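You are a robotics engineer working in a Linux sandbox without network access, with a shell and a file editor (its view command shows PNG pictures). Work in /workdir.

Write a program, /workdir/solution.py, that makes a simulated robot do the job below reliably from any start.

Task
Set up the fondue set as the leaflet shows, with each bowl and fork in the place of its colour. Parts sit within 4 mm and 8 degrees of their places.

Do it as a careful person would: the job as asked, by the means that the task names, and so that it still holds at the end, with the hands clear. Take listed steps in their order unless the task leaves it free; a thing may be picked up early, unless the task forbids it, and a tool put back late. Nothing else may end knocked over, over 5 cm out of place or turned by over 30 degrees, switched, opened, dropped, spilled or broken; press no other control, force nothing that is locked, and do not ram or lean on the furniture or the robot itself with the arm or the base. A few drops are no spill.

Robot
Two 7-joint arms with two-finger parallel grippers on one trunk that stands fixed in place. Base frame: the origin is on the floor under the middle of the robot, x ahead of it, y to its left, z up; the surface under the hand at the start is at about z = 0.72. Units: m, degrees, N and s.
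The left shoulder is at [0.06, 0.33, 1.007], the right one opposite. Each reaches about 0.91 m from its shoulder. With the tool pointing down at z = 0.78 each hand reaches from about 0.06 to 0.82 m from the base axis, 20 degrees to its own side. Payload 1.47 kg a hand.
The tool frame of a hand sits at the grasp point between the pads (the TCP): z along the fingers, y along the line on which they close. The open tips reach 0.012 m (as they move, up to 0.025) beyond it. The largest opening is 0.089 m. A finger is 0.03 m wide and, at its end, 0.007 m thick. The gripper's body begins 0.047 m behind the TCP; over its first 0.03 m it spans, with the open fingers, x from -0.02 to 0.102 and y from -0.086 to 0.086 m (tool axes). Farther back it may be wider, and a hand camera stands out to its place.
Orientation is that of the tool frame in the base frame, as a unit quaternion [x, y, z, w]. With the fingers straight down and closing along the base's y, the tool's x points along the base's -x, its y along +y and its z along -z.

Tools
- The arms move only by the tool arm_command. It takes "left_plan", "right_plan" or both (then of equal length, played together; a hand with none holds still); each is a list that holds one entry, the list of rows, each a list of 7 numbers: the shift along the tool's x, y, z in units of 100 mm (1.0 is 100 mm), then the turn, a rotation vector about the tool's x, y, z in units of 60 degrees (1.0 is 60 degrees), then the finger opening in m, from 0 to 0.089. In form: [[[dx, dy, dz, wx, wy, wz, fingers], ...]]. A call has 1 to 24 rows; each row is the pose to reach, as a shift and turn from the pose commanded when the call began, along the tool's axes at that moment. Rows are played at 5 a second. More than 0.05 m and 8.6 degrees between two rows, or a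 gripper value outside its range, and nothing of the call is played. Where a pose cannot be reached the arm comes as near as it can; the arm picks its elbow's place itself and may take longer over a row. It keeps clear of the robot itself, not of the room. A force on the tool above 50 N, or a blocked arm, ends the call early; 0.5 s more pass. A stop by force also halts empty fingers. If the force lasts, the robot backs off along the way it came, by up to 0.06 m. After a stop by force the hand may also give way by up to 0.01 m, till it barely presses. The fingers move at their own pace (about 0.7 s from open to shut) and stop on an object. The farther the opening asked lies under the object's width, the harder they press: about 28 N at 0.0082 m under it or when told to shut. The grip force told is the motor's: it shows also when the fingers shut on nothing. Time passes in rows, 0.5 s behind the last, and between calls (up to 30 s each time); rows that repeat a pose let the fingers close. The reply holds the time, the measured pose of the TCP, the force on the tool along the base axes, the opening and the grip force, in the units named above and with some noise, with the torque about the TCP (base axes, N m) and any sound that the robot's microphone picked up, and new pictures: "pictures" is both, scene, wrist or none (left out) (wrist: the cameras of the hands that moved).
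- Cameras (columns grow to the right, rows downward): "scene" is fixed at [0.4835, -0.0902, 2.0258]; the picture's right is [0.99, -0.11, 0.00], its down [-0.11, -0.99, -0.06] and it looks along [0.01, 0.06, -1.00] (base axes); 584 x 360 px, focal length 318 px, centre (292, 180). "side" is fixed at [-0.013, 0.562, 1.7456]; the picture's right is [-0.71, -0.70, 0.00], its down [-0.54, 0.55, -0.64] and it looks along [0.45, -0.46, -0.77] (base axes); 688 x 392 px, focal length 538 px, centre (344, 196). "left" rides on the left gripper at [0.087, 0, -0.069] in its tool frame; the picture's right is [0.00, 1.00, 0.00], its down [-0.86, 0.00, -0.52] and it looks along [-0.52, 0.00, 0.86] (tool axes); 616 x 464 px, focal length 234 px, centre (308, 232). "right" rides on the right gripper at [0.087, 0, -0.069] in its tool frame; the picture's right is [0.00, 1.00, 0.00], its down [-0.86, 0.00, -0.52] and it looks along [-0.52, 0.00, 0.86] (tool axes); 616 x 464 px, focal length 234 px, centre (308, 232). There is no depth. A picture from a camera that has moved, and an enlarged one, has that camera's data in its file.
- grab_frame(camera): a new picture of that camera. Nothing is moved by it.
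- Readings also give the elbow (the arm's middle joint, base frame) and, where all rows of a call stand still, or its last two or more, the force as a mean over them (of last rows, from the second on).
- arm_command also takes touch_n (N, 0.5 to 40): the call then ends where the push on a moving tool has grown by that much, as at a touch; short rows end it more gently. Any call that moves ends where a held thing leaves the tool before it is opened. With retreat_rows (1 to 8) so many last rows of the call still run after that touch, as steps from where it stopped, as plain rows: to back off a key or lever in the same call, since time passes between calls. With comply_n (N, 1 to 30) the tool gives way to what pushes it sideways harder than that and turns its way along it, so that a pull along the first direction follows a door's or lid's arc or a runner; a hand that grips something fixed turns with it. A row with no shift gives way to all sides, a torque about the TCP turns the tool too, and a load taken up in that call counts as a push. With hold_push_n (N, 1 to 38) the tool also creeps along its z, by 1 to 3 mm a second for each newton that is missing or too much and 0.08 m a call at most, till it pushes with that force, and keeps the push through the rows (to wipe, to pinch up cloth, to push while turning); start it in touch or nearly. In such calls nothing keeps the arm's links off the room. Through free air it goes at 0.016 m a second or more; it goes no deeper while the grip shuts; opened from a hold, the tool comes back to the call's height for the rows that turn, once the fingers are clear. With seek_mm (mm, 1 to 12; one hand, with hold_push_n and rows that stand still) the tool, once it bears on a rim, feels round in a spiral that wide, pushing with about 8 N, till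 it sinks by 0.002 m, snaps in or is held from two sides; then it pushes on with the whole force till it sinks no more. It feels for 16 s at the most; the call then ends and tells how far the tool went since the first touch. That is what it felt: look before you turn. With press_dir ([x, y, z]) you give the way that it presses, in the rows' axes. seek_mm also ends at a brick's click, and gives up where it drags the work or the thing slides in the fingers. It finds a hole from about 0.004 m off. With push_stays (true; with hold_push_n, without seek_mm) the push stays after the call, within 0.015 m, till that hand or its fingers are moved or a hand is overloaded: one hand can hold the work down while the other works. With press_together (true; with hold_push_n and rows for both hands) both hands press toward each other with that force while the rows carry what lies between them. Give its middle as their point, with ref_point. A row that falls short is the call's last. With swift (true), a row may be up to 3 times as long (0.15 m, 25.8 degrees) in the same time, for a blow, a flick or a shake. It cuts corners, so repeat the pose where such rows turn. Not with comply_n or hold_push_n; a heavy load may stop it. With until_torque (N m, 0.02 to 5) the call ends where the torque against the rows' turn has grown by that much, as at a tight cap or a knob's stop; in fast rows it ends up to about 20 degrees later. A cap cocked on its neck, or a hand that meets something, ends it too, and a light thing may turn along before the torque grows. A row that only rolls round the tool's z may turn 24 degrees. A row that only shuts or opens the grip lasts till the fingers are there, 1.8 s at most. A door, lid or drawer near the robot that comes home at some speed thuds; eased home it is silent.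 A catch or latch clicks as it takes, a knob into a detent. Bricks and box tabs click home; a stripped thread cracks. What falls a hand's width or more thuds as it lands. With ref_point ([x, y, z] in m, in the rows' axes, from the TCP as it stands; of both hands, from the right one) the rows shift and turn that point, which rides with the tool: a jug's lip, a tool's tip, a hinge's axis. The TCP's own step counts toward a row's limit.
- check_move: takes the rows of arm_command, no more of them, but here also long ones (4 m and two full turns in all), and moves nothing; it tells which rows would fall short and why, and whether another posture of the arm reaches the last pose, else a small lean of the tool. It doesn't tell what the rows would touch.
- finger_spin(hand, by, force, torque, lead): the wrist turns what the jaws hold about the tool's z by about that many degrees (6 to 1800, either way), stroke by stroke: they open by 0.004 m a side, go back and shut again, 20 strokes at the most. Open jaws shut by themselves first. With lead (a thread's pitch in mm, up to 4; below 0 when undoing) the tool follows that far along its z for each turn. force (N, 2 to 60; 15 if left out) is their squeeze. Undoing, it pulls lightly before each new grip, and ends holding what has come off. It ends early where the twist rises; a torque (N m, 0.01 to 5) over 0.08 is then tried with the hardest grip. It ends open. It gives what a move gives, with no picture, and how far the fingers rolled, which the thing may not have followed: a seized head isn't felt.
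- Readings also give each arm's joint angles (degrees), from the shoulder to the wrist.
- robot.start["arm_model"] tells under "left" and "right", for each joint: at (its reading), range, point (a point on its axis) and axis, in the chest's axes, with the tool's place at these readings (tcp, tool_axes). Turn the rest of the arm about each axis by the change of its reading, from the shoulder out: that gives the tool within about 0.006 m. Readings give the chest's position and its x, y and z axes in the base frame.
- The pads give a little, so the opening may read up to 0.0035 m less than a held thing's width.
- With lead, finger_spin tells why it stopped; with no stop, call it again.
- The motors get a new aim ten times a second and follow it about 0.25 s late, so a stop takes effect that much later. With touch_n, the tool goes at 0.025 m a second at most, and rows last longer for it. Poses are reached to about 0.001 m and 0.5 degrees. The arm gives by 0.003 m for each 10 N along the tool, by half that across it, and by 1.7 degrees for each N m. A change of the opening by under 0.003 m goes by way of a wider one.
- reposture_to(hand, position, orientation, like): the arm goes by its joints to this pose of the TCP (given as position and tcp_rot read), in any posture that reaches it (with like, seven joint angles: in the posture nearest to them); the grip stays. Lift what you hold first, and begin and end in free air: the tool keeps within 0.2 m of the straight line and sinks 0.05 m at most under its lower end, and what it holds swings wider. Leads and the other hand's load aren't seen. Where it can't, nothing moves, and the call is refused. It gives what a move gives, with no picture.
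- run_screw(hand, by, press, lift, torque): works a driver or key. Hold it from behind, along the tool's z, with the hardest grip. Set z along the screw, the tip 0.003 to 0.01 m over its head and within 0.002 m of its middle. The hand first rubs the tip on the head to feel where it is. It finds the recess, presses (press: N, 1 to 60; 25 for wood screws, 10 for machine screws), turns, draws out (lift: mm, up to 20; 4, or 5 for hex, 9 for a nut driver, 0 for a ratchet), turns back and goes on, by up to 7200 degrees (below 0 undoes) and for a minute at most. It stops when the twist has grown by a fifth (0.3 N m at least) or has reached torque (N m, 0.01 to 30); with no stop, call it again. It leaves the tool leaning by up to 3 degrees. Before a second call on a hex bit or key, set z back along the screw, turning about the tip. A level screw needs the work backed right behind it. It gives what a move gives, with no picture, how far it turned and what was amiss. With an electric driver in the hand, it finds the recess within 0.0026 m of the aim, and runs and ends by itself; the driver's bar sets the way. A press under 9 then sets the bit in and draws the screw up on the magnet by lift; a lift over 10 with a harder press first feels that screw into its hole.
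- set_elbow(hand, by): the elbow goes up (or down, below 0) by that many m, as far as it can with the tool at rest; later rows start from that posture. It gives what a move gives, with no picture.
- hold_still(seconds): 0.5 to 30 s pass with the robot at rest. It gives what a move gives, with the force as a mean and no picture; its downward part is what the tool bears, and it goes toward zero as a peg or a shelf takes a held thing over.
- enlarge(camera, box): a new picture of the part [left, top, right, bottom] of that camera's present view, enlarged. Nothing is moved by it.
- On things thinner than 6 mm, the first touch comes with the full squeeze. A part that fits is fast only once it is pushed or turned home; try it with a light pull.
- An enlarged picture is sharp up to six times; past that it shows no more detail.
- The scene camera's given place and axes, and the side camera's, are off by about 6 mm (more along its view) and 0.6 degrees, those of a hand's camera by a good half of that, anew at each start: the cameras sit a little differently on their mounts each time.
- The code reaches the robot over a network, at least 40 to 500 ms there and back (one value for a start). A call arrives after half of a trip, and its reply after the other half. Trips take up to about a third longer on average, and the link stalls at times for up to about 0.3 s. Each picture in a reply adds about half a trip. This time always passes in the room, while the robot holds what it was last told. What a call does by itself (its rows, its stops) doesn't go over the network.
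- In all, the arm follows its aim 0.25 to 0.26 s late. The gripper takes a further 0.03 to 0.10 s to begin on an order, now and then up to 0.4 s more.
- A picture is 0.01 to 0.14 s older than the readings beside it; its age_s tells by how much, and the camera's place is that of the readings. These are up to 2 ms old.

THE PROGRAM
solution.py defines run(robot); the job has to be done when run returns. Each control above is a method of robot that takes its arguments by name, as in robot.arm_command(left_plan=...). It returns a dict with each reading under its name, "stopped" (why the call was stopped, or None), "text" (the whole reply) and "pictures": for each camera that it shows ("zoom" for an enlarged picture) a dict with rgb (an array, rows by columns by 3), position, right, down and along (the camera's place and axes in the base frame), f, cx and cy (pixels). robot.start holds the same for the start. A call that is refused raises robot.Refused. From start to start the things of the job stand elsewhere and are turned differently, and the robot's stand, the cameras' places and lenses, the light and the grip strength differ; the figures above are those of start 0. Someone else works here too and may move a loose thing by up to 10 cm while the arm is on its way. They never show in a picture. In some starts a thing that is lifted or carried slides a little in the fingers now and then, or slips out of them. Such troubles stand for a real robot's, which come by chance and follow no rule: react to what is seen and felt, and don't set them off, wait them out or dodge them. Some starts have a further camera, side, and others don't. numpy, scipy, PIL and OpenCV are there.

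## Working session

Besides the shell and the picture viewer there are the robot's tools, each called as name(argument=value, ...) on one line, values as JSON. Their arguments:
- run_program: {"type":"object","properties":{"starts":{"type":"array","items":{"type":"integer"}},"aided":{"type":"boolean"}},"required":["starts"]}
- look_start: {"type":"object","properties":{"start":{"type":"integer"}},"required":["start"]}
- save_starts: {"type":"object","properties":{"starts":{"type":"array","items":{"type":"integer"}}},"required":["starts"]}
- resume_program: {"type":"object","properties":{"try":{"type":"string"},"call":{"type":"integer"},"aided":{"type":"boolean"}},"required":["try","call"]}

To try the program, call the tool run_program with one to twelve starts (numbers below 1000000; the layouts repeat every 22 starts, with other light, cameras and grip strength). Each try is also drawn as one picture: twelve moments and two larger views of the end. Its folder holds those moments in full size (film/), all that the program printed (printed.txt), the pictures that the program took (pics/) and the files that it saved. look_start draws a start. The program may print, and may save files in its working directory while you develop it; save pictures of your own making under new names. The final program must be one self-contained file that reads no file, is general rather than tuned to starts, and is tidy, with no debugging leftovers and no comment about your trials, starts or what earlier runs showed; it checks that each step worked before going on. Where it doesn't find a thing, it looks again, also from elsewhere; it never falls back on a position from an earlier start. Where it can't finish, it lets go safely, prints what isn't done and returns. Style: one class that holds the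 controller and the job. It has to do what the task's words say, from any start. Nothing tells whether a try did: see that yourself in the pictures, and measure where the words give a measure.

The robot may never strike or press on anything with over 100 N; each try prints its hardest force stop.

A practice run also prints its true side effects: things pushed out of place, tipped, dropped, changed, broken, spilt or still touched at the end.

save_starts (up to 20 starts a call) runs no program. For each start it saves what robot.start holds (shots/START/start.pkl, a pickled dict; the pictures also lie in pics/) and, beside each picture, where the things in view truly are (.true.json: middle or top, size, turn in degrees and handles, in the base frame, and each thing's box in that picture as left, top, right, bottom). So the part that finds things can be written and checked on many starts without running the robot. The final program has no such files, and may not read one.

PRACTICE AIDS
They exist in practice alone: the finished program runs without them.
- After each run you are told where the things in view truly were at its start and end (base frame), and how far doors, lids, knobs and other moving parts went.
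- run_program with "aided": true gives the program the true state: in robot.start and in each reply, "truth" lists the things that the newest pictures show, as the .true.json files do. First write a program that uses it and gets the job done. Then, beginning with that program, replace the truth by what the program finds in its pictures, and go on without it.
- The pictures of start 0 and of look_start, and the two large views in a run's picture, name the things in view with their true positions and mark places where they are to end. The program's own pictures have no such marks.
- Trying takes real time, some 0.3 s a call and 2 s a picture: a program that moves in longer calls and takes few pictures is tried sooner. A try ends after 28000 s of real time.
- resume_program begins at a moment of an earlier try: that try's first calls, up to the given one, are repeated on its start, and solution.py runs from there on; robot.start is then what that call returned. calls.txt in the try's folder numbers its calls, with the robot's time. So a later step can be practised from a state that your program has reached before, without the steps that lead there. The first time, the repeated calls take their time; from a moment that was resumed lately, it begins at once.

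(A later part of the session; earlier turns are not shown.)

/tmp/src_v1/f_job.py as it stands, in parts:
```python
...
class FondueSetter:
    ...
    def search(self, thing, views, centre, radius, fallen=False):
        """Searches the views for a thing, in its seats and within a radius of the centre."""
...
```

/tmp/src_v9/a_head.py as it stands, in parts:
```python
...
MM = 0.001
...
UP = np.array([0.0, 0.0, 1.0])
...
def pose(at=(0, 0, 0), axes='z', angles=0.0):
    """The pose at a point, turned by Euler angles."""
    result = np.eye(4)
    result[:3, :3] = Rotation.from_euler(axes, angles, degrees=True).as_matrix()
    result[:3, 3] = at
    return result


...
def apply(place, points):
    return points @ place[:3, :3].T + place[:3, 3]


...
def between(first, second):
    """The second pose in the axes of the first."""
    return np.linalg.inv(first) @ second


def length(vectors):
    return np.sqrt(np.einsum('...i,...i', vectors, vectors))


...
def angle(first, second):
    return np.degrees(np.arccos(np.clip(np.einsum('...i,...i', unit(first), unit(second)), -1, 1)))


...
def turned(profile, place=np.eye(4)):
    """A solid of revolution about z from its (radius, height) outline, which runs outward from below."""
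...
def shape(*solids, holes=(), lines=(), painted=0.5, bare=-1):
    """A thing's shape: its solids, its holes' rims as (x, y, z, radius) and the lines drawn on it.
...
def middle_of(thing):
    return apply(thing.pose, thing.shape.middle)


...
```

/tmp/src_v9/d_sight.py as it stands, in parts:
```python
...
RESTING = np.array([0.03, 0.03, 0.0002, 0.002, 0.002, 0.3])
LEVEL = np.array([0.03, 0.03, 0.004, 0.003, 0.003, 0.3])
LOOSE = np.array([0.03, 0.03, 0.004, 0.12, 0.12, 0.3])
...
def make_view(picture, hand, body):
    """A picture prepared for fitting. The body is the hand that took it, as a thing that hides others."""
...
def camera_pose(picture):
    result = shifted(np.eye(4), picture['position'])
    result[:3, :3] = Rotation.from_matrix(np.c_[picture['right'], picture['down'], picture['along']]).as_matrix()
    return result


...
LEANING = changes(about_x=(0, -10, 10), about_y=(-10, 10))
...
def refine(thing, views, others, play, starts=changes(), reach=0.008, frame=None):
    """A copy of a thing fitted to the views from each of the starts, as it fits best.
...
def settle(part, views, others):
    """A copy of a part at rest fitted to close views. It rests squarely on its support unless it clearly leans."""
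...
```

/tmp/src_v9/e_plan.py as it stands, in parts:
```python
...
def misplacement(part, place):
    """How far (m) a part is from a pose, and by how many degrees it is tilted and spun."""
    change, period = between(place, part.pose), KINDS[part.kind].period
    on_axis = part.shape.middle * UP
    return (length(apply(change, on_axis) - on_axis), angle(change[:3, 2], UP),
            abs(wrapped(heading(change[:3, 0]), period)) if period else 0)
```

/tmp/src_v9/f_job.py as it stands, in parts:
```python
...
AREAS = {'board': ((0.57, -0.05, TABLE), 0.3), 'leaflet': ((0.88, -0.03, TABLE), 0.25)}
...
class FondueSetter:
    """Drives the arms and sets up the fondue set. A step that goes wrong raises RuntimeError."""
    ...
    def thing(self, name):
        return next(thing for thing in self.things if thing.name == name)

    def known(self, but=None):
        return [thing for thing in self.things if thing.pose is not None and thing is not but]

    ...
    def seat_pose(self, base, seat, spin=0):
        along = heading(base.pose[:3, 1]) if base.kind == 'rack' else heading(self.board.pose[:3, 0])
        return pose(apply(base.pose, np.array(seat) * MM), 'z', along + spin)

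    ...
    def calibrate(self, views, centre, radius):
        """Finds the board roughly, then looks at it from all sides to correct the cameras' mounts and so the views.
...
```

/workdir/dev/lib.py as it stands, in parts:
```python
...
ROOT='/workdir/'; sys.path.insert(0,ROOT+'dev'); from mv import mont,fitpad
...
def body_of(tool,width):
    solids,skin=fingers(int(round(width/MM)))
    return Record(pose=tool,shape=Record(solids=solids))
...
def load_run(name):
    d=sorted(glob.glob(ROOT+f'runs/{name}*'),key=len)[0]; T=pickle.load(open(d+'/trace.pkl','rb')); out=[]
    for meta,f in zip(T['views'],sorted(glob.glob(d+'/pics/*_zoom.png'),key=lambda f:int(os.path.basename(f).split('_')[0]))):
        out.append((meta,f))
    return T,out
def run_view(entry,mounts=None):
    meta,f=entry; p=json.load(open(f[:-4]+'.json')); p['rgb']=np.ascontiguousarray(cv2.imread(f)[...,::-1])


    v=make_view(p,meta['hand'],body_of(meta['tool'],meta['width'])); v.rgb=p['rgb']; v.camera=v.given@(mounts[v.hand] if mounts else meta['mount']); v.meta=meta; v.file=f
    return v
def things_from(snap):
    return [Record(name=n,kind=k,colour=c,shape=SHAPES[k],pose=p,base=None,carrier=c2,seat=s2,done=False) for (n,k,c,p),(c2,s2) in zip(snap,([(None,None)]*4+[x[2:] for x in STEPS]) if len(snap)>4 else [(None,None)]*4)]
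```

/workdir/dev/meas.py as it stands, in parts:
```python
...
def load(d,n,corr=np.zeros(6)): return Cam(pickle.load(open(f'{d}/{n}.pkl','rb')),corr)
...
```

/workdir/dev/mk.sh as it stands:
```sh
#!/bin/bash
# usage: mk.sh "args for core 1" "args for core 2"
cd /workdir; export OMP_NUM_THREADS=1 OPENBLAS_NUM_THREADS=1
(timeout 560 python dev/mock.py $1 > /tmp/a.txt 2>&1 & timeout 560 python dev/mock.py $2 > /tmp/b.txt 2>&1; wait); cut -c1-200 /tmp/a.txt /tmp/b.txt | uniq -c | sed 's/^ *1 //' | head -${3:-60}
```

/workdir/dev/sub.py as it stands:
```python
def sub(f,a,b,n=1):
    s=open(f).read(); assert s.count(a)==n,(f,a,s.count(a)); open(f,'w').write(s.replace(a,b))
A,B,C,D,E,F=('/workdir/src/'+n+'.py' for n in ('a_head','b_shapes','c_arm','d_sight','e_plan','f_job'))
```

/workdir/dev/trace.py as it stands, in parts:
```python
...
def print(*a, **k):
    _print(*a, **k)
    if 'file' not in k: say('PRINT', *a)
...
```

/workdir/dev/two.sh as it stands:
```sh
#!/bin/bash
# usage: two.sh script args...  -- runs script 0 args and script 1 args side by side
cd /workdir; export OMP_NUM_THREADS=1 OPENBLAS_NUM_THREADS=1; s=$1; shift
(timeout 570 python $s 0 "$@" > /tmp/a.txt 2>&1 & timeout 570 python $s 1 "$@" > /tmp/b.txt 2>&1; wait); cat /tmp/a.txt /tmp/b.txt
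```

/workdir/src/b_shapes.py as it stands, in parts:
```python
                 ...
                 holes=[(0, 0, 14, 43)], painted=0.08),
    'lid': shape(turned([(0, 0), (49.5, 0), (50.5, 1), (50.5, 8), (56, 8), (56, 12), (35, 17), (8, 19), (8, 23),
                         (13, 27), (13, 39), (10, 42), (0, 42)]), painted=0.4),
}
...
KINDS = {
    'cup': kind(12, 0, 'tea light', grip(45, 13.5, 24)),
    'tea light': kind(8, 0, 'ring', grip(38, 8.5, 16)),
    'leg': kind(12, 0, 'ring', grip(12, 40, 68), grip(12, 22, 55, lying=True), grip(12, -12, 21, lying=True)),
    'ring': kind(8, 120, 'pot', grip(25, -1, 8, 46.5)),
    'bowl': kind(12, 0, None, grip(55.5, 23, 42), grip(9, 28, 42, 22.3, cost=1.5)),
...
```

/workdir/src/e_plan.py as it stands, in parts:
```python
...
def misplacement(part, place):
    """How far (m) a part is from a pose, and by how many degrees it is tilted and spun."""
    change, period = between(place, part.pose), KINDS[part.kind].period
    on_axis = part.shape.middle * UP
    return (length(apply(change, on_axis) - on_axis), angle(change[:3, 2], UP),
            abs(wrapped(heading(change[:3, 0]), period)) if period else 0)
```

View /tmp/m.png

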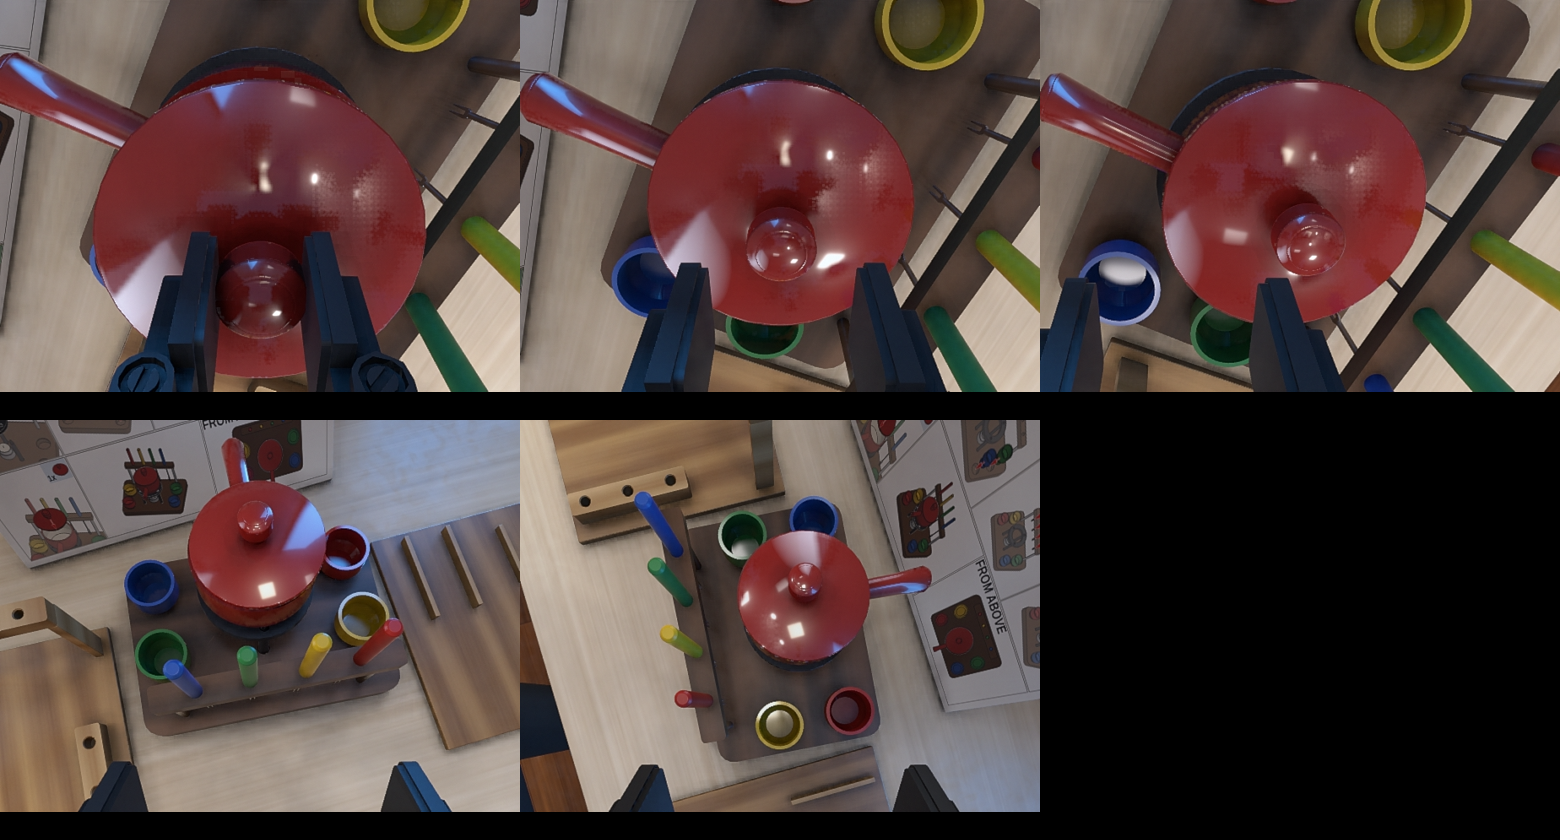

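```bash
cd /workdir; cat > solution.py <<'EOF'
def run(robot):
    print({k: v for k, v in robot.start.items() if k in ('right_position', 'right_ft_force', 'left_position', 'left_ft_force', 'stopped')})
    print(robot.start['text'][:700])
    for t in robot.grab_frame(camera='scene')['truth'] + robot.grab_frame(camera='right')['truth']:
        if t['name'] in ('fondue lid', 'fondue pot', 'pot ring', 'fondue board'):
            print(t)
EOF
```

```text
(no output)
```

resume_program(try="025_start247", call=380, aided=true)

```text
start 247: the program ran to its end; ended at 958 s after 2 calls; force stops 0; side effects: fd lid is still touched; picture: runs/026_start247/film.png
truly, at the start (base frame, m): fondue board middle [0.586, -0.036, 0.779], turned 85.0 degrees; stand leg middle [0.396, 0.188, 0.768], turned -92.0 degrees; stand leg middle [0.451, 0.185, 0.768], turned -92.0 degrees; stand leg middle [0.506, 0.183, 0.768], turned -92.0 degrees; candle cup middle [0.328, -0.519, 0.732], turned 111.0 degrees; tea light middle [0.485, -0.438, 0.736], turned -90.0 degrees; pot ring middle [0.597, -0.278, 0.744], turned -90.0 degrees; fondue pot middle [0.368, -0.3, 0.755], turned 0.0 degrees; fondue lid middle [0.638, -0.484, 0.749], turned 179.0 degrees; red dip bowl middle [0.775, 0.291, 0.741], turned 1.0 degrees; red fondue fork middle [0.623, 0.229, 0.824], turned -92.0 degrees; yellow dip bowl middle [0.566, 0.249, 0.749], turned 26.0 degrees; yellow fondue fork middle [0.627, 0.329, 0.824], turned -92.0 degrees; green dip bowl middle [0.494, 0.409, 0.741], turned 140.0 degrees; green fondue fork middle [0.621, 0.179, 0.824], turned -92.0 degrees; blue dip bowl middle [0.351, 0.255, 0.745], turned -1.0 degrees
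truly, at the end (base frame, m): fondue board middle [0.586, -0.036, 0.779], turned 85.0 degrees; stand leg middle [0.633, 0.001, 0.77], turned -93.0 degrees; stand leg middle [0.626, -0.08, 0.77], turned -93.0 degrees; stand leg middle [0.559, -0.034, 0.77], turned -91.0 degrees; candle cup middle [0.606, -0.038, 0.744], turned 110.0 degrees; tea light middle [0.606, -0.037, 0.756], turned -82.0 degrees; pot ring middle [0.606, -0.039, 0.804], turned -34.0 degrees; fondue pot middle [0.637, -0.041, 0.831], turned 85.0 degrees; fondue lid middle [0.606, -0.041, 0.878], turned -174.0 degrees; red dip bowl middle [0.639, -0.153, 0.753], turned -1.0 degrees; red fondue fork middle [0.496, -0.101, 0.83], turned -94.0 degrees; yellow dip bowl middle [0.555, -0.147, 0.753], turned 32.0 degrees; yellow fondue fork middle [0.499, -0.053, 0.83], turned -95.0 degrees; green dip bowl middle [0.573, 0.077, 0.753], turned 144.0 degrees; green fondue fork middle [0.503, -0.005, 0.83], turned -94.0 degrees; blue dip bowl middle [0.657, 0.071, 0.753], turned -88.0 degrees
{'stopped': None, 'left_position': [0.3346, 0.5522, 1.124], 'left_ft_force': [0.9, 0.2, -0.3], 'right_position': [0.6053, -0.037, 0.9063], 'right_ft_force': [-1.1, 0.9, 2.3]}
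time_s: 957.8
left_position: [0.3346, 0.5522, 1.124]
left_tcp_rot: [0.967, 0.255, -0.002, 0.0]
left_ft_force: [0.9, 0.2, -0.3]
left_mean force: [-0.04, 0.03, -0.04]
left_moment: [0.0, 0.02, 0.01]
left_width: 0.0197
left_gripper_force: 0.1
left_joint angles: [-11.2, -24.8, -20.6, 113.2, -8.6, 90.4, -0.5]
left_elbow: [-0.0203, 0.3323, 1.294]
right_position: [0.6053, -0.037, 0.9063]
right_tcp_rot: [0.819, -0.567, 0.071, 0.051]
right_ft_force: [-1.1, 0.9, 2.3]
right_mean force: [-0.13, 0.59, 2.36]
right_moment: [0.0, 0.05, 0.01]
right_width: 0.0257
right_gripper_force: 27.8
right_joint angles: [13.8, 36.3, 25.2, 79.4, -25.7, 71.7, 113.4]
right_elbow: [0.2605, -0.2553, 1.2144]
right joints allow 
{'name': 'fondue board', 'centre': [0.586, -0.036, 0.779], 'size': [0.3, 0.21, 0.118], 'yaw': 85.0, 'tilt': 0, 'foot_top_z': [0.72, 0.838]}
{'name': 'pot ring', 'centre': [0.606, -0.039, 0.804], 'size': [0.118, 0.118, 0.008], 'yaw': -34.0, 'tilt': 0, 'foot_top_z': [0.8, 0.808]}
{'name': 'fondue pot', 'centre': [0.637, -0.041, 0.831], 'size': [0.11, 0.173, 0.06], 'yaw': 85.0, 'tilt': 0, 'foot_top_z': [0.801, 0.861]}
{'name': 'fondue lid', 'centre': [0.606, -0.041, 0.878], 'size': [0.112, 0.112, 0.042], 'yaw': -174.0, 'tilt': 3, 'foot_top_z': [0.853, 0.902]}
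{'name': 'fondue board', 'centre': [0.586, -0.036, 0.779], 'size': [0.3, 0.21, 0.118], 'yaw': 85.0, 'tilt': 0, 'foot_top_z': [0.72, 0.838]}
{'name': 'pot ring', 'centre': [0.606, -0.039, 0.804], 'size': [0.118, 0.118, 0.008], 'yaw': -34.0, 'tilt': 0, 'foot_top_z': [0.8, 0.808]}
{'name': 'fondue pot', 'centre': [0.637, -0.041, 0.831], 'size': [0.11, 0.173, 0.06], 'yaw': 85.0, 'tilt': 0, 'foot_top_z': [0.801, 0.861]}
{'name': 'fondue lid', 'centre': [0.606, -0.041, 0.878], 'size': [0.112, 0.112, 0.042], 'yaw': -174.0, 'tilt': 3, 'foot_top_z': [0.853, 0.902]}
```

```bash
cd /workdir; cp /tmp/solution_v9.py solution.py; cat > dev/seats.py <<'EOF'
import glob,re,collections,numpy as np
S=collections.defaultdict(list)
for d in sorted(glob.glob('/workdir/runs/02[0-3]_start*')+glob.glob('/workdir/runs/018_start*')):
    L=open(d+'/log.txt').read().split('\n')
    for i,l in enumerate(L):
        m=re.search(r'set_in True left (\S+)',l)
        if not m: continue
        plan=[x for x in L[:i] if 'PLAN' in x][-1]
        if "to (" not in plan: continue
        a=next((x for x in L[i:i+12] if ' accept ' in x),None)
        if not a: continue
        g=re.search(r'accept (.*?) (OK|FAILED) (\S+) moved \[(.*?)\].*? tilt (\S+)',a); seek=any('SEEK' in x for x in L[i-4:i])
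        S[g[1].split()[-1]].append((float(m[1]),*map(float,g[4].split()),float(g[5]),float(g[3]),seek,d[-12:]+':'+a.split()[0][1:]))
for k,v in S.items():
    A=np.array([x[:7] for x in v],float); q=lambda x:np.percentile(x,[0,5,50,95,100]).round(1)
    print(f'{k:6s} n{len(v)} seeks {int(A[:,6].sum())} short',q(A[:,0]),'dxy',q(np.hypot(A[:,1],A[:,2])),'dz',q(A[:,3]),'tilt',q(A[:,4]))
    print('      odd:',[(x[7],x[0],x[3],x[4]) for x in v if abs(x[3])>1.3 or x[4]>1.5 or x[0]>1.8 and k in('lid','pot','ring')][:8])
EOF
python dev/seats.py
```

```text
cup    n60 seeks 17 short [-0.5 -0.2  0.4  0.9  1. ] dxy [0.1 0.2 0.6 1.2 4.5] dz [-0.1 -0.   0.3  1.1  1.3] tilt [0.  0.  0.1 0.2 0.2]
      odd: []
light  n57 seeks 6 short [0.1 0.2 0.9 2.1 2.8] dxy [0.2 0.3 0.9 2.3 2.5] dz [-0.1  0.1  1.   2.7  5.5] tilt [ 0.   0.   0.2  6.7 10. ]
      odd: [('018_start100:78', 1.3, 0.6, 4.3), ('018_start102:85', 1.4, 0.9, 3.9), ('018_start103:85', 1.3, 1.1, 1.8), ('018_start106:87', 0.9, 1.4, 0.2), ('/018_start90:84', 1.9, 1.1, 3.9), ('/018_start93:89', 1.4, 1.1, 4.6), ('/018_start94:81', 1.8, 2.6, 3.5), ('/018_start98:85', 0.5, 0.7, 4.3)]
leg    n171 seeks 72 short [-1.2 -0.4  0.1  0.6  1.1] dxy [0.1 0.2 0.5 1.1 2. ] dz [-0.8 -0.2  0.5  1.3  1.8] tilt [0.  0.  0.  0.1 0.1]
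      odd: [('020_start114:115', 0.5, 1.5, 0.0), ('021_start204:145', 0.2, 1.4, 0.0), ('021_start205:149', 0.3, 1.8, 0.1), ('022_start214:106', 0.4, 1.4, 0.0), ('022_start228:119', 0.7, 1.6, 0.1), ('022_start228:137', 0.1, 1.4, 0.1), ('023_start230:102', 0.0, 1.5, 0.0), ('023_start241:110', 0.4, 1.4, 0.1)]
ring   n57 seeks 1 short [-0.6 -0.4  0.2  0.6  0.7] dxy [0.  0.1 0.5 1.  1.3] dz [-0.3 -0.2  0.1  0.4  0.7] tilt [0.  0.  0.1 0.1 0.2]
      odd: []
bowl   n226 seeks 71 short [-1.3 -1.  -0.2  0.8  2.3] dxy [0.  0.2 0.8 1.4 3.4] dz [-0.7 -0.4 -0.1  0.1  0.3] tilt [0.  0.1 0.2 0.3 0.4]
      odd: []
fork   n240 seeks 98 short [-3.3 -0.5  0.2  0.9  1.5] dxy [0.  0.1 0.5 1.  1.5] dz [-1.1 -0.2  0.6  1.5  1.9] tilt [0.  0.  0.1 0.1 0.3]
      odd: [('/018_start94:274', 0.5, 1.6, 0.1), ('/018_start94:294', 0.3, 1.9, 0.0), ('/018_start95:284', 0.3, 1.5, 0.1), ('/018_start98:304', 0.1, 1.4, 0.0), ('/018_start99:348', 0.0, 1.7, 0.1), ('021_start203:305', 0.2, 1.6, 0.1), ('021_start210:310', 0.2, 1.6, 0.1), ('022_start212:291', 0.6, 1.5, 0.1)]
pot    n56 seeks 2 short [-0.8 -0.5  0.4  1.6  1.8] dxy [0.2 0.3 0.8 2.1 3.4] dz [-0.3 -0.2  0.   0.2  0.5] tilt [0.  0.  0.1 0.3 0.6]
      odd: []
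lid    n57 seeks 0 short [-2.1 -1.8 -1.4 -1.  -0.8] dxy [0.1 0.2 0.9 1.7 2. ] dz [-2.3 -2.  -1.6 -0.9 -0.6] tilt [0.  0.  0.2 1.4 1.6]
      odd: [('018_start100:341', -1.5, -1.5, 1.2), ('018_start102:368', -1.1, -1.4, 0.2), ('018_start103:358', -1.5, -1.6, 1.1), ('018_start106:370', -1.7, -1.9, 0.3), ('/018_start90:354', -1.3, -1.6, 0.4), ('/018_start93:358', -1.0, -1.7, 0.1), ('/018_start95:342', -1.4, -1.7, 0.2), ('/018_start98:379', -1.7, -1.9, 0.2)]
```

```bash
cd /workdir; cat dev/lib.py | head -60; cat dev/vv.py | head -30; grep -h "accept lid" runs/0{18,20}_start*/log.txt | grep err | cut -c1-170 | head -24
```

```text
import pickle,sys,time,json,glob,os
ROOT='/workdir/'; sys.path.insert(0,ROOT+'dev'); from mv import mont,fitpad
for f in ('a_head','b_shapes','c_arm','d_sight','e_plan','f_job'): exec(compile(open(ROOT+f'src/{f}.py').read(),f,'exec'))
def body_of(tool,width):
    solids,skin=fingers(int(round(width/MM)))
    return Record(pose=tool,shape=Record(solids=solids))
def load_views(path):
    out={}
    for p in pickle.load(open(path,'rb')):
        v=make_view(p,p['hand'],body_of(camera_pose(p)@np.linalg.inv(p['mount']),p['width'])); v.rgb=p['rgb']; v.name=p['name']; out[p['name']]=v
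    return out
def draw(view,things,scale=2,colour=(0,255,255)):
    im=cv2.resize(np.ascontiguousarray(view.rgb),None,fx=scale,fy=scale,interpolation=cv2.INTER_CUBIC)
    for t in things:
        if t.pose is None: continue
        d=length(t.pose[:3,3]-view.camera[:3,3])/view.f
        P,_=outline(t,view.camera[:3,3],max(4*d,0.002),[view.body]+[o for o in things if o.pose is not None])
        for u in project(view,P):
            if np.abs(u).max()<3000: cv2.circle(im,tuple(int(x) for x in ((u+0.5)*scale-0.5)*16),16,colour,-1,cv2.LINE_AA,4)
    return im
def truth(s):
    out={}
    for ss in (s,s+22):
      for f in sorted(glob.glob(ROOT+f'shots/{ss}/pics/*.true.json')):
        for t in json.load(open(f))['things']: out[(t['name'],tuple(np.round(t['centre'],2)))]=t
    return list(out.values())
def save(im,path='/tmp/m.png'): cv2.imwrite(path,im[...,::-1])
def rectify(view,frame,xs,ys,scale=3,grid=10):
    """frame plane z=0; x range xs, y range ys (mm); picture right = +x, up = +y"""
    X,Y=np.meshgrid(np.arange(xs[0],xs[1],1/scale),np.arange(ys[1],ys[0],-1/scale))
    im=sample(view.rgb,project(view,apply(frame,np.stack([X,Y,0*X],-1)*MM)),cv2.INTER_CUBIC)
    return im
def gridon(im,xs,ys,scale,grid=10,label=2):
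    im=np.ascontiguousarray(im,np.uint8); o=im.copy()
    for x in range(int(np.ceil(xs[0]/grid))*grid,xs[1],grid):
        u=int(round((x-xs[0])*scale)); cv2.line(o,(u,0),(u,im.shape[0]),(0,255,255),1)
        if x%(grid*label)==0: cv2.putText(im,str(x),(u+1,12),0,0.4,(255,255,0),1); cv2.putText(o,str(x),(u+1,12),0,0.4,(255,255,0),1)
    for y in range(int(np.ceil(ys[0]/grid))*grid,ys[1],grid):
        v=int(round((ys[1]-y)*scale)); cv2.line(o,(0,v),(im.shape[1],v),(0,255,255),1)
        if y%(grid*label)==0: cv2.putText(im,str(y),(1,v-2),0,0.4,(255,255,0),1); cv2.putText(o,str(y),(1,v-2),0,0.4,(255,255,0),1)
    return cv2.addWeighted(im,0.75,o,0.25,0)
def calibrated(s):
    V=load_views(ROOT+f'runs/010_start{s}/views.pkl'); mounts,bp=pickle.load(open(ROOT+f'dev/cal{s}.pkl','rb'))
    for v in V.values(): v.camera=v.given@mounts[v.hand]
    return V,bp
def crop(view,thing,others=(),size=300,over=True,grow=1.5):
    c=project(view,apply(thing.pose,thing.shape.middle)); d=length(apply(thing.pose,thing.shape.middle)-view.camera[:3,3])
    r=grow*thing.shape.reach*view.f/d; k=size/2/r
    M=np.array([[k,0,size/2-k*c[0]],[0,k,size/2-k*c[1]]])
    im=cv2.warpAffine(np.ascontiguousarray(view.rgb),M,(size,size),flags=cv2.INTER_CUBIC)
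    if over:
        P,_=outline(thing,view.camera[:3,3],max(7/k*d/view.f,0.0005),[view.body,*others])
        for u in project(view,P): cv2.circle(im,tuple(int(x) for x in (M@np.r_[u,1])*16),12,(0,255,255),-1,cv2.LINE_AA,4)
    return im
def load_run(name):
    d=sorted(glob.glob(ROOT+f'runs/{name}*'),key=len)[0]; T=pickle.load(open(d+'/trace.pkl','rb')); out=[]
    for meta,f in zip(T['views'],sorted(glob.glob(d+'/pics/*_zoom.png'),key=lambda f:int(os.path.basename(f).split('_')[0]))):
        out.append((meta,f))
    return T,out
def run_view(entry,mounts=None):
# usage: vv.py [-p|-b] [-s scale] start:call ...   (run number from env R) -- views with the fitted outlines
exec(open('/workdir/dev/lib.py').read())
A=sys.argv[1:]; scale=1
if '-s' in A: i=A.index('-s'); scale=float(A[i+1]); del A[i:i+2]
ims=[]
for a in [a for a in A if not a.startswith('-')]:
    s,c=a.split(':'); T,E=load_run(f"{os.environ['R']}_start{s}"); e=min(E,key=lambda e:abs(e[0]['call']-int(c))); v=run_view(e); th=things_from(e[0]['before'])
    for f in e[0]['fits']: th[f[4]].pose=f[2]
    im=v.rgb.copy() if '-p' in A else draw(v,th,scale=1)
    cv2.putText(im,f"{s}:{e[0]['call']}",(5,24),0,0.8,(255,255,0),2); ims.append(im)
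    if '-b' in A: ims.append(np.uint8(255*(v.rgb/255.)**0.7))
n=2 if len(ims)<=4 else 3 if len(ims)<=9 else 4
while len(ims)%n: ims.append(0*ims[0])
save(cv2.resize(np.vstack([np.hstack(ims[i:i+n]) for i in range(0,len(ims),n)]),None,fx=scale,fy=scale,interpolation=cv2.INTER_AREA))
[40 146s] accept lid OK 0.76 moved  [ 0.6356 -0.4738  0.749 ] tilt 13.1 yaw -1.6 | err [-0.4  0.2 -1. ] true tilt 12 yaw 25.0
[327 771s] accept lid OK 0.80 moved [ 0.1 -0.9 -0.9] [ 0.6358 -0.4747  0.748 ] tilt 12.0 yaw -3.6 | err [-0.2 -0.7 -2. ] true tilt 12 yaw 25.0
[334 789s] accept lid OK 0.73 moved [-0.1  0.4  0.6] [ 0.4742 -0.0357  0.9082] tilt 0.2 yaw -6.5 | err [ 0.2 -0.7 -1.8] true tilt 0 yaw 23.0
[341 800s] accept lid OK 0.73 moved [ 0.7  0.7 -1.5] [ 0.4736 -0.0326  0.8735] tilt 1.2 yaw -6.6 | err [ 0.6 -1.6 -1.5] true tilt 0 yaw 23.0
[346 812s] accept lid OK 0.71 moved [-0.3  0.5 -0.5] [ 0.4727 -0.0312  0.8744] tilt 0.0 yaw -6.6 | err [-0.3 -0.2 -0.6] true tilt 0 yaw 23.0
[44 146s] accept lid OK 0.68 moved  [ 0.6304 -0.4111  0.7565] tilt 0.6 yaw -0.1 | err [ 0.4 -0.1 -0.5] true tilt 0 yaw 55.0
[335 764s] accept lid OK 0.80 moved [-0.5  0.5 -1.2] [ 0.6298 -0.4106  0.7553] tilt 0.1 yaw -0.5 | err [-0.2  0.4 -1.7] true tilt 0 yaw 55.0
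[347 790s] accept lid OK 0.81 moved  [ 0.6192 -0.4501  0.7489] tilt 11.7 yaw 0.2 | err [ 0.2 -0.1 -1.1] true tilt 11 yaw 73.0
[351 796s] accept lid OK 0.81 moved [-0.2 -0.2 -0.5] [ 0.619  -0.4503  0.7483] tilt 11.7 yaw -0.6 | err [ 0.  -0.3 -1.7] true tilt 11 yaw 73.0
[359 817s] accept lid OK 0.75 moved [-0.2 -0.4 -0.9] [0.5117 0.0139 0.9065] tilt 3.7 yaw -4.2 | err [ 0.7 -1.1 -0.5] true tilt 4 yaw 66.0
[361 819s] accept lid OK 0.73 moved [-0.  0.  0.] [0.5122 0.0138 0.9085] tilt 0.5 yaw -4.1 | err [ 0.2 -0.2 -0.5] true tilt 1 yaw 66.0
[368 830s] accept lid OK 0.78 moved [ 0.8  0.  -1.4] [0.5125 0.0143 0.8736] tilt 0.2 yaw -0.3 | err [ 0.5 -0.7 -1.4] true tilt 0 yaw 66.0
[372 840s] accept lid OK 0.77 moved [-0.  -0.5 -1.4] [0.5125 0.0147 0.8736] tilt 0.2 yaw -0.6 | err [ 0.5 -0.3 -1.4] true tilt 0 yaw 66.0
[47 155s] accept lid OK 0.72 moved  [ 0.627  -0.4701  0.7507] tilt 14.7 yaw -0.4 | err [ 1.  -0.1 -1.3] true tilt 13 yaw 98.0
[344 808s] accept lid OK 0.83 moved [-1.   1.2 -0.9] [ 0.626  -0.4689  0.7498] tilt 12.8 yaw -2.2 | err [-0.   1.1 -2.2] true tilt 13 yaw 98.0
[351 823s] accept lid OK 0.75 moved [-0.4  0.2  0.1] [ 0.5278 -0.0863  0.9078] tilt 0.5 yaw 2.6 | err [-0.2  0.7 -2.2] true tilt 0 yaw 104.0
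[358 834s] accept lid OK 0.84 moved [ 0.5  0.3 -1.6] [ 0.528  -0.0869  0.8734] tilt 1.1 yaw 2.9 | err [ 0.   1.1 -1.6] true tilt 0 yaw 104.0
[362 843s] accept lid OK 0.75 moved [ 1.1 -0.1 -1.3] [ 0.529  -0.0876  0.8737] tilt 0.1 yaw 3.2 | err [ 1.   0.4 -1.3] true tilt 0 yaw 104.0
[46 170s] accept lid OK 0.75 moved  [ 0.7611 -0.4799  0.749 ] tilt 12.3 yaw -0.9 | err [ 1.1  0.1 -0. ] true tilt 11 yaw 84.0
[45 148s] accept lid OK 0.69 moved  [ 0.6164 -0.4243  0.7514] tilt 15.0 yaw 0.4 | err [ 0.4 -0.3 -1.6] true tilt 14 yaw 103.0
[356 822s] accept lid OK 0.81 moved [-0.4 -0.2 -0.5] [ 0.6159 -0.4245  0.7509] tilt 14.7 yaw -0.8 | err [-0.1 -0.5 -2.1] true tilt 14 yaw 103.0
[363 838s] accept lid OK 0.73 moved [-0.1  0.5  0.2] [0.4849 0.0187 0.9071] tilt 0.2 yaw -1.9 | err [-0.1 -0.3 -1.9] true tilt 0 yaw 102.0
[370 849s] accept lid OK 0.77 moved [ 0.4 -0.1 -1.9] [0.4857 0.0198 0.8731] tilt 0.3 yaw -0.7 | err [-0.3 -1.2 -1.9] true tilt 0 yaw 102.0
[376 862s] accept lid OK 0.76 moved [ 0.1  0.9 -1.4] [0.4858 0.0204 0.8736] tilt 0.3 yaw -0.3 | err [-0.2 -0.6 -1.4] true tilt 0 yaw 102.0
```

```bash
cd /workdir; sed -n 60,90p dev/lib.py; export OMP_NUM_THREADS=1 OPENBLAS_NUM_THREADS=1; cat > dev/lidfit.py <<'EOF'
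exec(open('/workdir/dev/lib.py').read())
cases=[]
for d in sorted(glob.glob(ROOT+'runs/018_start*')+glob.glob(ROOT+'runs/020_start*')):
    T,E=load_run(d.split('/')[-1]); idx=[i for i,e in enumerate(E) if any(f[0]=='lid' for f in e[0]['fits']) and not e[0]['held']]
    got=[]
    for i in idx:
        tr=[t for t in E[i][0]['truth'] if t['name']=='fondue lid']; f=[f for f in E[i][0]['fits'] if f[0]=='lid'][-1]
        if tr and f[3]>0.6 and E[i][0]['call']>100 and E[i][0]['call']-E[i-1][0]['call']<=3:
            th=things_from(E[i][0]['before']); lid=th[f[4]]; lid.pose=f[2]; got.append(([E[i-1],E[i]],lid,[t for t in th if t is not lid and t.pose is not None],tr[0]))
    cases+=got
cases=cases[int(sys.argv[1])::2]; cases=[([run_view(e) for e in es],l,o,t) for es,l,o,t in cases]
def mk(R=56,h0=8,h1=12,kr=13,k0=27,k1=39,tr=10,top=42):
    return shape(turned([(0,0),(49.5,0),(50.5,1),(50.5,h0),(R,h0),(R,h1),(35,17),(8,19),(8,23),(kr,k0),(kr,k1),(tr,top),(0,top)]),painted=0.4)
for kw in eval(sys.argv[2]):
    S=mk(**kw); out=[]
    for V,l,o,t in cases:
        l.shape=S; f=refine(l,V,o,LOOSE,reach=0.004); far=length(V[0].camera[:3,3]-middle_of(f))>0.22
        out.append((far,(apply(f.pose,0.021*UP)[2]-t['centre'][2])/MM,length((apply(f.pose,0.021*UP)-t['centre'])[:2])/MM,angle(f.pose[:3,2],UP)-t['tilt'],f.sure))
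    A=np.array(out,float); print(kw,*[f"{'far' if k else 'near'} n{(A[:,0]==k).sum()} dz {A[A[:,0]==k,1].mean():.2f}±{A[A[:,0]==k,1].std():.2f} dxy {A[A[:,0]==k,2].mean():.2f} dt {A[A[:,0]==k,3].mean():.2f} sure {A[A[:,0]==k,4].mean():.3f} |" for k in (0,1)],flush=True)
EOF
time dev/two.sh dev/lidfit.py "[{},dict(R=55.7),dict(R=55.4),dict(h1=11),dict(h1=10),dict(h0=7,h1=11),dict(kr=12.6),dict(k1=38),dict(k1=37,tr=9)]"
```

```text
def run_view(entry,mounts=None):
    meta,f=entry; p=json.load(open(f[:-4]+'.json')); p['rgb']=np.ascontiguousarray(cv2.imread(f)[...,::-1])


    v=make_view(p,meta['hand'],body_of(meta['tool'],meta['width'])); v.rgb=p['rgb']; v.camera=v.given@(mounts[v.hand] if mounts else meta['mount']); v.meta=meta; v.file=f
    return v
def things_from(snap):
    return [Record(name=n,kind=k,colour=c,shape=SHAPES[k],pose=p,base=None,carrier=c2,seat=s2,done=False) for (n,k,c,p),(c2,s2) in zip(snap,([(None,None)]*4+[x[2:] for x in STEPS]) if len(snap)>4 else [(None,None)]*4)]
{} near n21 dz -1.51±0.39 dxy 0.86 dt 0.38 sure 0.814 | far n11 dz -1.27±0.40 dxy 0.54 dt 0.75 sure 0.768 |
{'R': 55.7} near n21 dz -0.78±0.43 dxy 0.56 dt 0.35 sure 0.816 | far n11 dz -0.79±0.30 dxy 0.54 dt 0.44 sure 0.769 |
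{'R': 55.4} near n21 dz -0.04±0.49 dxy 0.48 dt 0.33 sure 0.808 | far n11 dz -0.27±0.37 dxy 0.62 dt 0.35 sure 0.759 |
{'h1': 11} near n21 dz -0.54±0.34 dxy 0.80 dt 0.37 sure 0.828 | far n11 dz -0.23±0.44 dxy 0.61 dt 0.84 sure 0.780 |
{'h1': 10} near n21 dz 0.26±0.37 dxy 0.74 dt 0.27 sure 0.820 | far n11 dz 0.73±0.48 dxy 0.70 dt 0.91 sure 0.778 |
{'h0': 7, 'h1': 11} near n21 dz -0.54±0.33 dxy 0.80 dt 0.37 sure 0.830 | far n11 dz -0.23±0.44 dxy 0.58 dt 0.77 sure 0.782 |
{'kr': 12.6} near n21 dz -1.44±0.38 dxy 0.89 dt 0.42 sure 0.813 | far n11 dz -1.26±0.41 dxy 0.57 dt 0.82 sure 0.770 |
{'k1': 38} near n21 dz -1.42±0.38 dxy 0.91 dt 0.40 sure 0.807 | far n11 dz -1.27±0.37 dxy 0.56 dt 0.78 sure 0.762 |
{'k1': 37, 'tr': 9} near n21 dz -1.34±0.47 dxy 0.97 dt 0.57 sure 0.790 | far n11 dz -1.21±0.38 dxy 0.57 dt 0.88 sure 0.756 |
{} near n22 dz -1.62±0.31 dxy 0.83 dt 0.51 sure 0.810 | far n10 dz -1.11±0.37 dxy 0.47 dt 0.76 sure 0.762 |
{'R': 55.7} near n22 dz -0.85±0.33 dxy 0.62 dt 0.40 sure 0.812 | far n10 dz -0.72±0.30 dxy 0.43 dt 0.46 sure 0.761 |
{'R': 55.4} near n22 dz -0.10±0.38 dxy 0.63 dt 0.31 sure 0.811 | far n10 dz -0.31±0.34 dxy 0.47 dt 0.31 sure 0.754 |
{'h1': 11} near n22 dz -0.59±0.26 dxy 0.79 dt 0.48 sure 0.827 | far n10 dz -0.10±0.36 dxy 0.53 dt 0.78 sure 0.775 |
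{'h1': 10} near n22 dz 0.17±0.25 dxy 0.69 dt 0.16 sure 0.806 | far n10 dz 0.79±0.33 dxy 0.53 dt 0.79 sure 0.769 |
{'h0': 7, 'h1': 11} near n22 dz -0.58±0.28 dxy 0.83 dt 0.52 sure 0.829 | far n10 dz -0.11±0.36 dxy 0.48 dt 0.74 sure 0.771 |
{'kr': 12.6} near n22 dz -1.57±0.33 dxy 0.82 dt 0.51 sure 0.812 | far n10 dz -1.10±0.40 dxy 0.51 dt 0.91 sure 0.756 |
{'k1': 38} near n22 dz -1.51±0.34 dxy 0.85 dt 0.60 sure 0.806 | far n10 dz -1.07±0.42 dxy 0.52 dt 0.88 sure 0.752 |
{'k1': 37, 'tr': 9} near n22 dz -1.51±0.35 dxy 0.86 dt 0.59 sure 0.785 | far n10 dz -1.09±0.36 dxy 0.46 dt 0.84 sure 0.747 |
real	0m17.775s
user	0m32.919s
sys	0m1.156s
```

```bash
cd /workdir; time dev/two.sh dev/lidfit.py "[dict(R=55.8,h1=11),dict(R=55.7,h1=11),dict(R=55.6,h1=11.3),dict(R=55.75,h1=11,kr=12.8),dict(R=55.75,h1=11,k1=39.5),dict(R=55.75,h1=11,k1=40),dict(R=55.75,h1=11,tr=11),dict(R=55.75,h1=11,k0=29)]"; python - <<'EOF'
import glob,re,numpy as np,collections
# what note_seat saw for each kind after a put in runs 020-023: distance and tilt
import subprocess
s=open('/workdir/dev/seats.py').read().replace("+glob.glob('/workdir/runs/018_start*')","").replace("for k,v in S.items():","for k,v in [(k,v) for k,v in S.items() if k=='light']:").replace('[:8]','[:30]')
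exec(s)
EOF
```

```text
{'R': 55.8, 'h1': 11} near n21 dz -0.06±0.35 dxy 0.63 dt 0.35 sure 0.826 | far n11 dz 0.07±0.36 dxy 0.57 dt 0.59 sure 0.781 |
{'R': 55.7, 'h1': 11} near n21 dz 0.17±0.35 dxy 0.56 dt 0.34 sure 0.826 | far n11 dz 0.22±0.33 dxy 0.58 dt 0.47 sure 0.780 |
{'R': 55.6, 'h1': 11.3} near n21 dz 0.13±0.41 dxy 0.53 dt 0.33 sure 0.822 | far n11 dz 0.10±0.32 dxy 0.59 dt 0.41 sure 0.774 |
{'R': 55.75, 'h1': 11, 'kr': 12.8} near n21 dz 0.11±0.35 dxy 0.57 dt 0.36 sure 0.834 | far n11 dz 0.22±0.35 dxy 0.59 dt 0.60 sure 0.786 |
{'R': 55.75, 'h1': 11, 'k1': 39.5} near n21 dz -0.07±0.36 dxy 0.57 dt 0.28 sure 0.823 | far n11 dz 0.06±0.33 dxy 0.58 dt 0.45 sure 0.780 |
{'R': 55.75, 'h1': 11, 'k1': 40} near n21 dz -0.16±0.41 dxy 0.56 dt 0.26 sure 0.814 | far n11 dz -0.01±0.32 dxy 0.58 dt 0.40 sure 0.777 |
{'R': 55.75, 'h1': 11, 'tr': 11} near n21 dz -0.01±0.38 dxy 0.57 dt 0.26 sure 0.825 | far n11 dz 0.13±0.34 dxy 0.58 dt 0.51 sure 0.780 |
{'R': 55.75, 'h1': 11, 'k0': 29} near n21 dz -0.03±0.30 dxy 0.51 dt 0.27 sure 0.835 | far n11 dz 0.09±0.32 dxy 0.59 dt 0.43 sure 0.788 |
{'R': 55.8, 'h1': 11} near n22 dz -0.07±0.26 dxy 0.63 dt 0.42 sure 0.826 | far n10 dz 0.18±0.33 dxy 0.48 dt 0.60 sure 0.771 |
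{'R': 55.7, 'h1': 11} near n22 dz 0.17±0.25 dxy 0.59 dt 0.38 sure 0.826 | far n10 dz 0.31±0.32 dxy 0.46 dt 0.51 sure 0.771 |
{'R': 55.6, 'h1': 11.3} near n22 dz 0.11±0.30 dxy 0.59 dt 0.35 sure 0.826 | far n10 dz 0.17±0.31 dxy 0.46 dt 0.48 sure 0.770 |
{'R': 55.75, 'h1': 11, 'kr': 12.8} near n22 dz 0.06±0.29 dxy 0.60 dt 0.42 sure 0.833 | far n10 dz 0.30±0.32 dxy 0.46 dt 0.64 sure 0.775 |
{'R': 55.75, 'h1': 11, 'k1': 39.5} near n22 dz -0.06±0.25 dxy 0.61 dt 0.28 sure 0.824 | far n10 dz 0.17±0.32 dxy 0.47 dt 0.46 sure 0.772 |
{'R': 55.75, 'h1': 11, 'k1': 40} near n22 dz -0.20±0.28 dxy 0.61 dt 0.20 sure 0.819 | far n10 dz 0.10±0.32 dxy 0.48 dt 0.40 sure 0.767 |
{'R': 55.75, 'h1': 11, 'tr': 11} near n22 dz -0.04±0.29 dxy 0.60 dt 0.31 sure 0.826 | far n10 dz 0.22±0.31 dxy 0.47 dt 0.53 sure 0.771 |
{'R': 55.75, 'h1': 11, 'k0': 29} near n22 dz -0.01±0.26 dxy 0.59 dt 0.33 sure 0.839 | far n10 dz 0.20±0.31 dxy 0.46 dt 0.48 sure 0.776 |
light  n46 seeks 6 short [0.1 0.2 0.8 2.  2.8] dxy [0.2 0.3 0.9 2.3 2.5] dz [-0.1  0.   0.8  2.6  5.5] tilt [ 0.   0.   0.1  6.  10. ]
      odd: [('020_start110:84', 0.7, 1.9, 0.2), ('020_start113:91', 1.6, 5.5, 10.0), ('020_start114:96', 1.2, 1.4, 0.2), ('020_start118:90', 1.4, -0.0, 4.2), ('020_start123:78', 0.3, 0.8, 3.2), ('020_start126:78', 1.2, 1.7, 0.1), ('020_start127:85', 1.9, 1.4, 6.9), ('021_start204:90', 1.0, 1.8, 4.2), ('021_start206:81', 0.9, -0.1, 4.0), ('021_start207:83', 0.8, 0.1, 3.4), ('021_start210:94', 1.4, 1.4, 2.9), ('021_start211:84', 0.9, 1.8, 0.2), ('022_start212:80', 0.6, 2.7, 0.3), ('022_start217:102', 0.5, 1.0, 2.2), ('022_start221:79', 2.2, 2.7, 0.3), ('022_start227:90', 1.2, 0.3, 2.1), ('022_start228:83', 1.1, 2.2, 0.1), ('023_start230:85', 0.4, 2.2, 0.2), ('023_start232:87', 0.7, 2.2, 0.3), ('023_start233:78', 0.1, 0.2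, 2.6), ('023_start237:87', 1.4, 1.3, 6.6), ('023_start239:104', 0.2, 0.3, 2.1), ('023_start240:82', 0.9, 1.7, 0.1)]
real	0m17.362s
user	0m33.005s
sys	0m1.157s
```

```bash
cd /workdir; export OMP_NUM_THREADS=1 OPENBLAS_NUM_THREADS=1; python - <<'EOF'
exec(open('/workdir/dev/sub.py').read())
sub(B,"""    'lid': shape(turned([(0, 0), (49.5, 0), (50.5, 1), (50.5, 8), (56, 8), (56, 12), (35, 17), (8, 19), (8, 23),
                         (13, 27), (13, 39), (10, 42), (0, 42)]), painted=0.4),""","""    'lid': shape(turned([(0, 0), (49.5, 0), (50.5, 1), (50.5, 8), (55.75, 8), (55.75, 11), (35, 17), (8, 19), (8, 23),
                         (12.8, 29), (12.8, 39), (10.5, 42), (0, 42)]), painted=0.4),""")
sub(E,'''    """How far (m) a part is from a pose, and by how many degrees it is tilted and spun."""
    change, period = between(place, part.pose), KINDS[part.kind].period
    on_axis = part.shape.middle * UP
    return (length(apply(change, on_axis) - on_axis), angle(change[:3, 2], UP),
''','''    """How far (m) a part is off a pose or raised from it at one side, and by how many degrees it is tilted and spun."""
    change, period = between(place, part.pose), KINDS[part.kind].period
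    on_axis, skin = part.shape.middle * UP, part.shape.skin
    raised = (apply(change, skin) - skin)[:, 2].max()
    return (max(length(apply(change, on_axis) - on_axis), raised), angle(change[:3, 2], UP),
''')
EOF
awk 'length>120' src/*.py; cat runs/025_start247/pics/434_zoom.json; echo; cat > dev/plain.py <<'EOF'
exec(open('/workdir/dev/lib.py').read())
def plain_views(run):
    d=ROOT+f'runs/{run}/pics/'; fs=sorted(glob.glob(d+'*_zoom.png'),key=lambda f:int(os.path.basename(f).split('_')[0]))
    S=pickle.load(open(ROOT+'shots/0/start.pkl','rb')); J=FondueSetter(Record(start=S,Refused=KeyError))
    def mk(f,hand,width=0.089):
        p=json.load(open(f[:-4]+'.json')); p['rgb']=np.ascontiguousarray(cv2.imread(f)[...,::-1])
        v=make_view(p,hand,body_of(camera_pose(p)@np.linalg.inv(J.cameras[hand]),width)); v.rgb=p['rgb']; v.camera=v.given@J.mounts[hand]; return v
    views=[mk(f,h) for f,h in zip(fs,['right']*4+['left']*3)]; close=iter([mk(f,h) for f,h in zip(fs[7:],['left']*3+['right']*3)])
    J.look_at=lambda *a,**k: next(close); assert J.calibrate(views,*AREAS['board'])
    return J,fs,mk
if __name__=='__main__':
    J,fs,mk=plain_views('025_start247')
    for p in J.parts:
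        p.base=J.thing(p.carrier); p.pose=J.seat_pose(p.base,p.seat); p.done=True
    lid=J.thing('lid'); seat=lid.pose
    for V in ([mk(f,'right',0.04) for f in fs[-4:-2]],[mk(f,'right') for f in fs[-2:]]):
        lid.pose=seat; O=J.known(lid)
        for n,f in (('RESTING',refine(lid,V,O,RESTING)),('LEVEL',refine(lid,V,O,LEVEL)),('LOOSE',refine(lid,V,O,LOOSE,LEANING)),('settle',settle(lid,V,O))):
            print(n,f'sure {f.sure:.2f} ev {f.evidence:.1f}',middle_of(f).round(4),np.round(np.array(misplacement(f,seat))*[1000,1,1],1))
EOF
python dev/plain.py
```

```text
{"position": [0.5631, -0.1252, 1.1173], "right": [0.9617, -0.2742, -0.0001], "down": [-0.2742, -0.9616, 0.0167], "along": [-0.0047, -0.016, -0.9999], "f": 349.4, "cx": 308.0, "cy": 344.3, "age_s": 0.04}
RESTING sure 0.65 ev 162.9 [ 0.6062 -0.0404  0.8752] [2.6 0.1 0. ]
LEVEL sure 0.68 ev 177.0 [ 0.6063 -0.0406  0.8767] [3.3 0.2 0. ]
LOOSE sure 0.82 ev 241.3 [ 0.6061 -0.0402  0.8773] [4.8 2.5 0. ]
settle sure 0.82 ev 241.3 [ 0.6061 -0.0402  0.8773] [4.8 2.5 0. ]
RESTING sure 0.60 ev 154.5 [ 0.6074 -0.0401  0.8752] [2.6 0.  0. ]
LEVEL sure 0.60 ev 159.6 [ 0.6067 -0.0404  0.8775] [3.7 0.3 0. ]
LOOSE sure 0.76 ev 241.8 [ 0.6064 -0.04    0.8787] [6.7 3.1 0. ]
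settle sure 0.76 ev 241.8 [ 0.6064 -0.04    0.8787] [6.7 3.1 0. ]
```

```bash
cd /workdir; cat > dev/ends.py <<'EOF'
# usage: ends.py run -- the last look at the board in each try
import cv2,glob,os,sys,numpy as np
out=[]
for d in sorted(glob.glob(f'/workdir/runs/{sys.argv[1]}_start*')):
    fs=sorted(glob.glob(d+'/pics/*_zoom.png'),key=lambda f:int(os.path.basename(f).split('_')[0]))
    im=cv2.imread(fs[-2])[20:420,60:560]; im=np.uint8(255*(im/255.)**0.8); im=cv2.resize(im,(400,320),interpolation=cv2.INTER_AREA)
    cv2.putText(im,d.split('start')[-1],(5,24),0,0.8,(0,255,255),2); out.append(im)
while len(out)%4: out.append(0*out[0])
cv2.imwrite('/tmp/m.png',np.vstack([np.hstack(out[i:i+4]) for i in range(0,len(out),4)]))
EOF
python dev/ends.py 025; dev/mk.sh "5 3" "0 9"
```

```text
start 5
The fondue set is set up.
   249 calls 739s sim 105 pics, cpu 23s, wrong: []
start 3
The fondue set is set up.
   252 calls 745s sim 105 pics, cpu 19s, wrong: []
start 0
The fondue set is set up.
   262 calls 793s sim 105 pics, cpu 35s, wrong: []
start 9
The fondue set is set up.
   248 calls 725s sim 105 pics, cpu 18s, wrong: []
```

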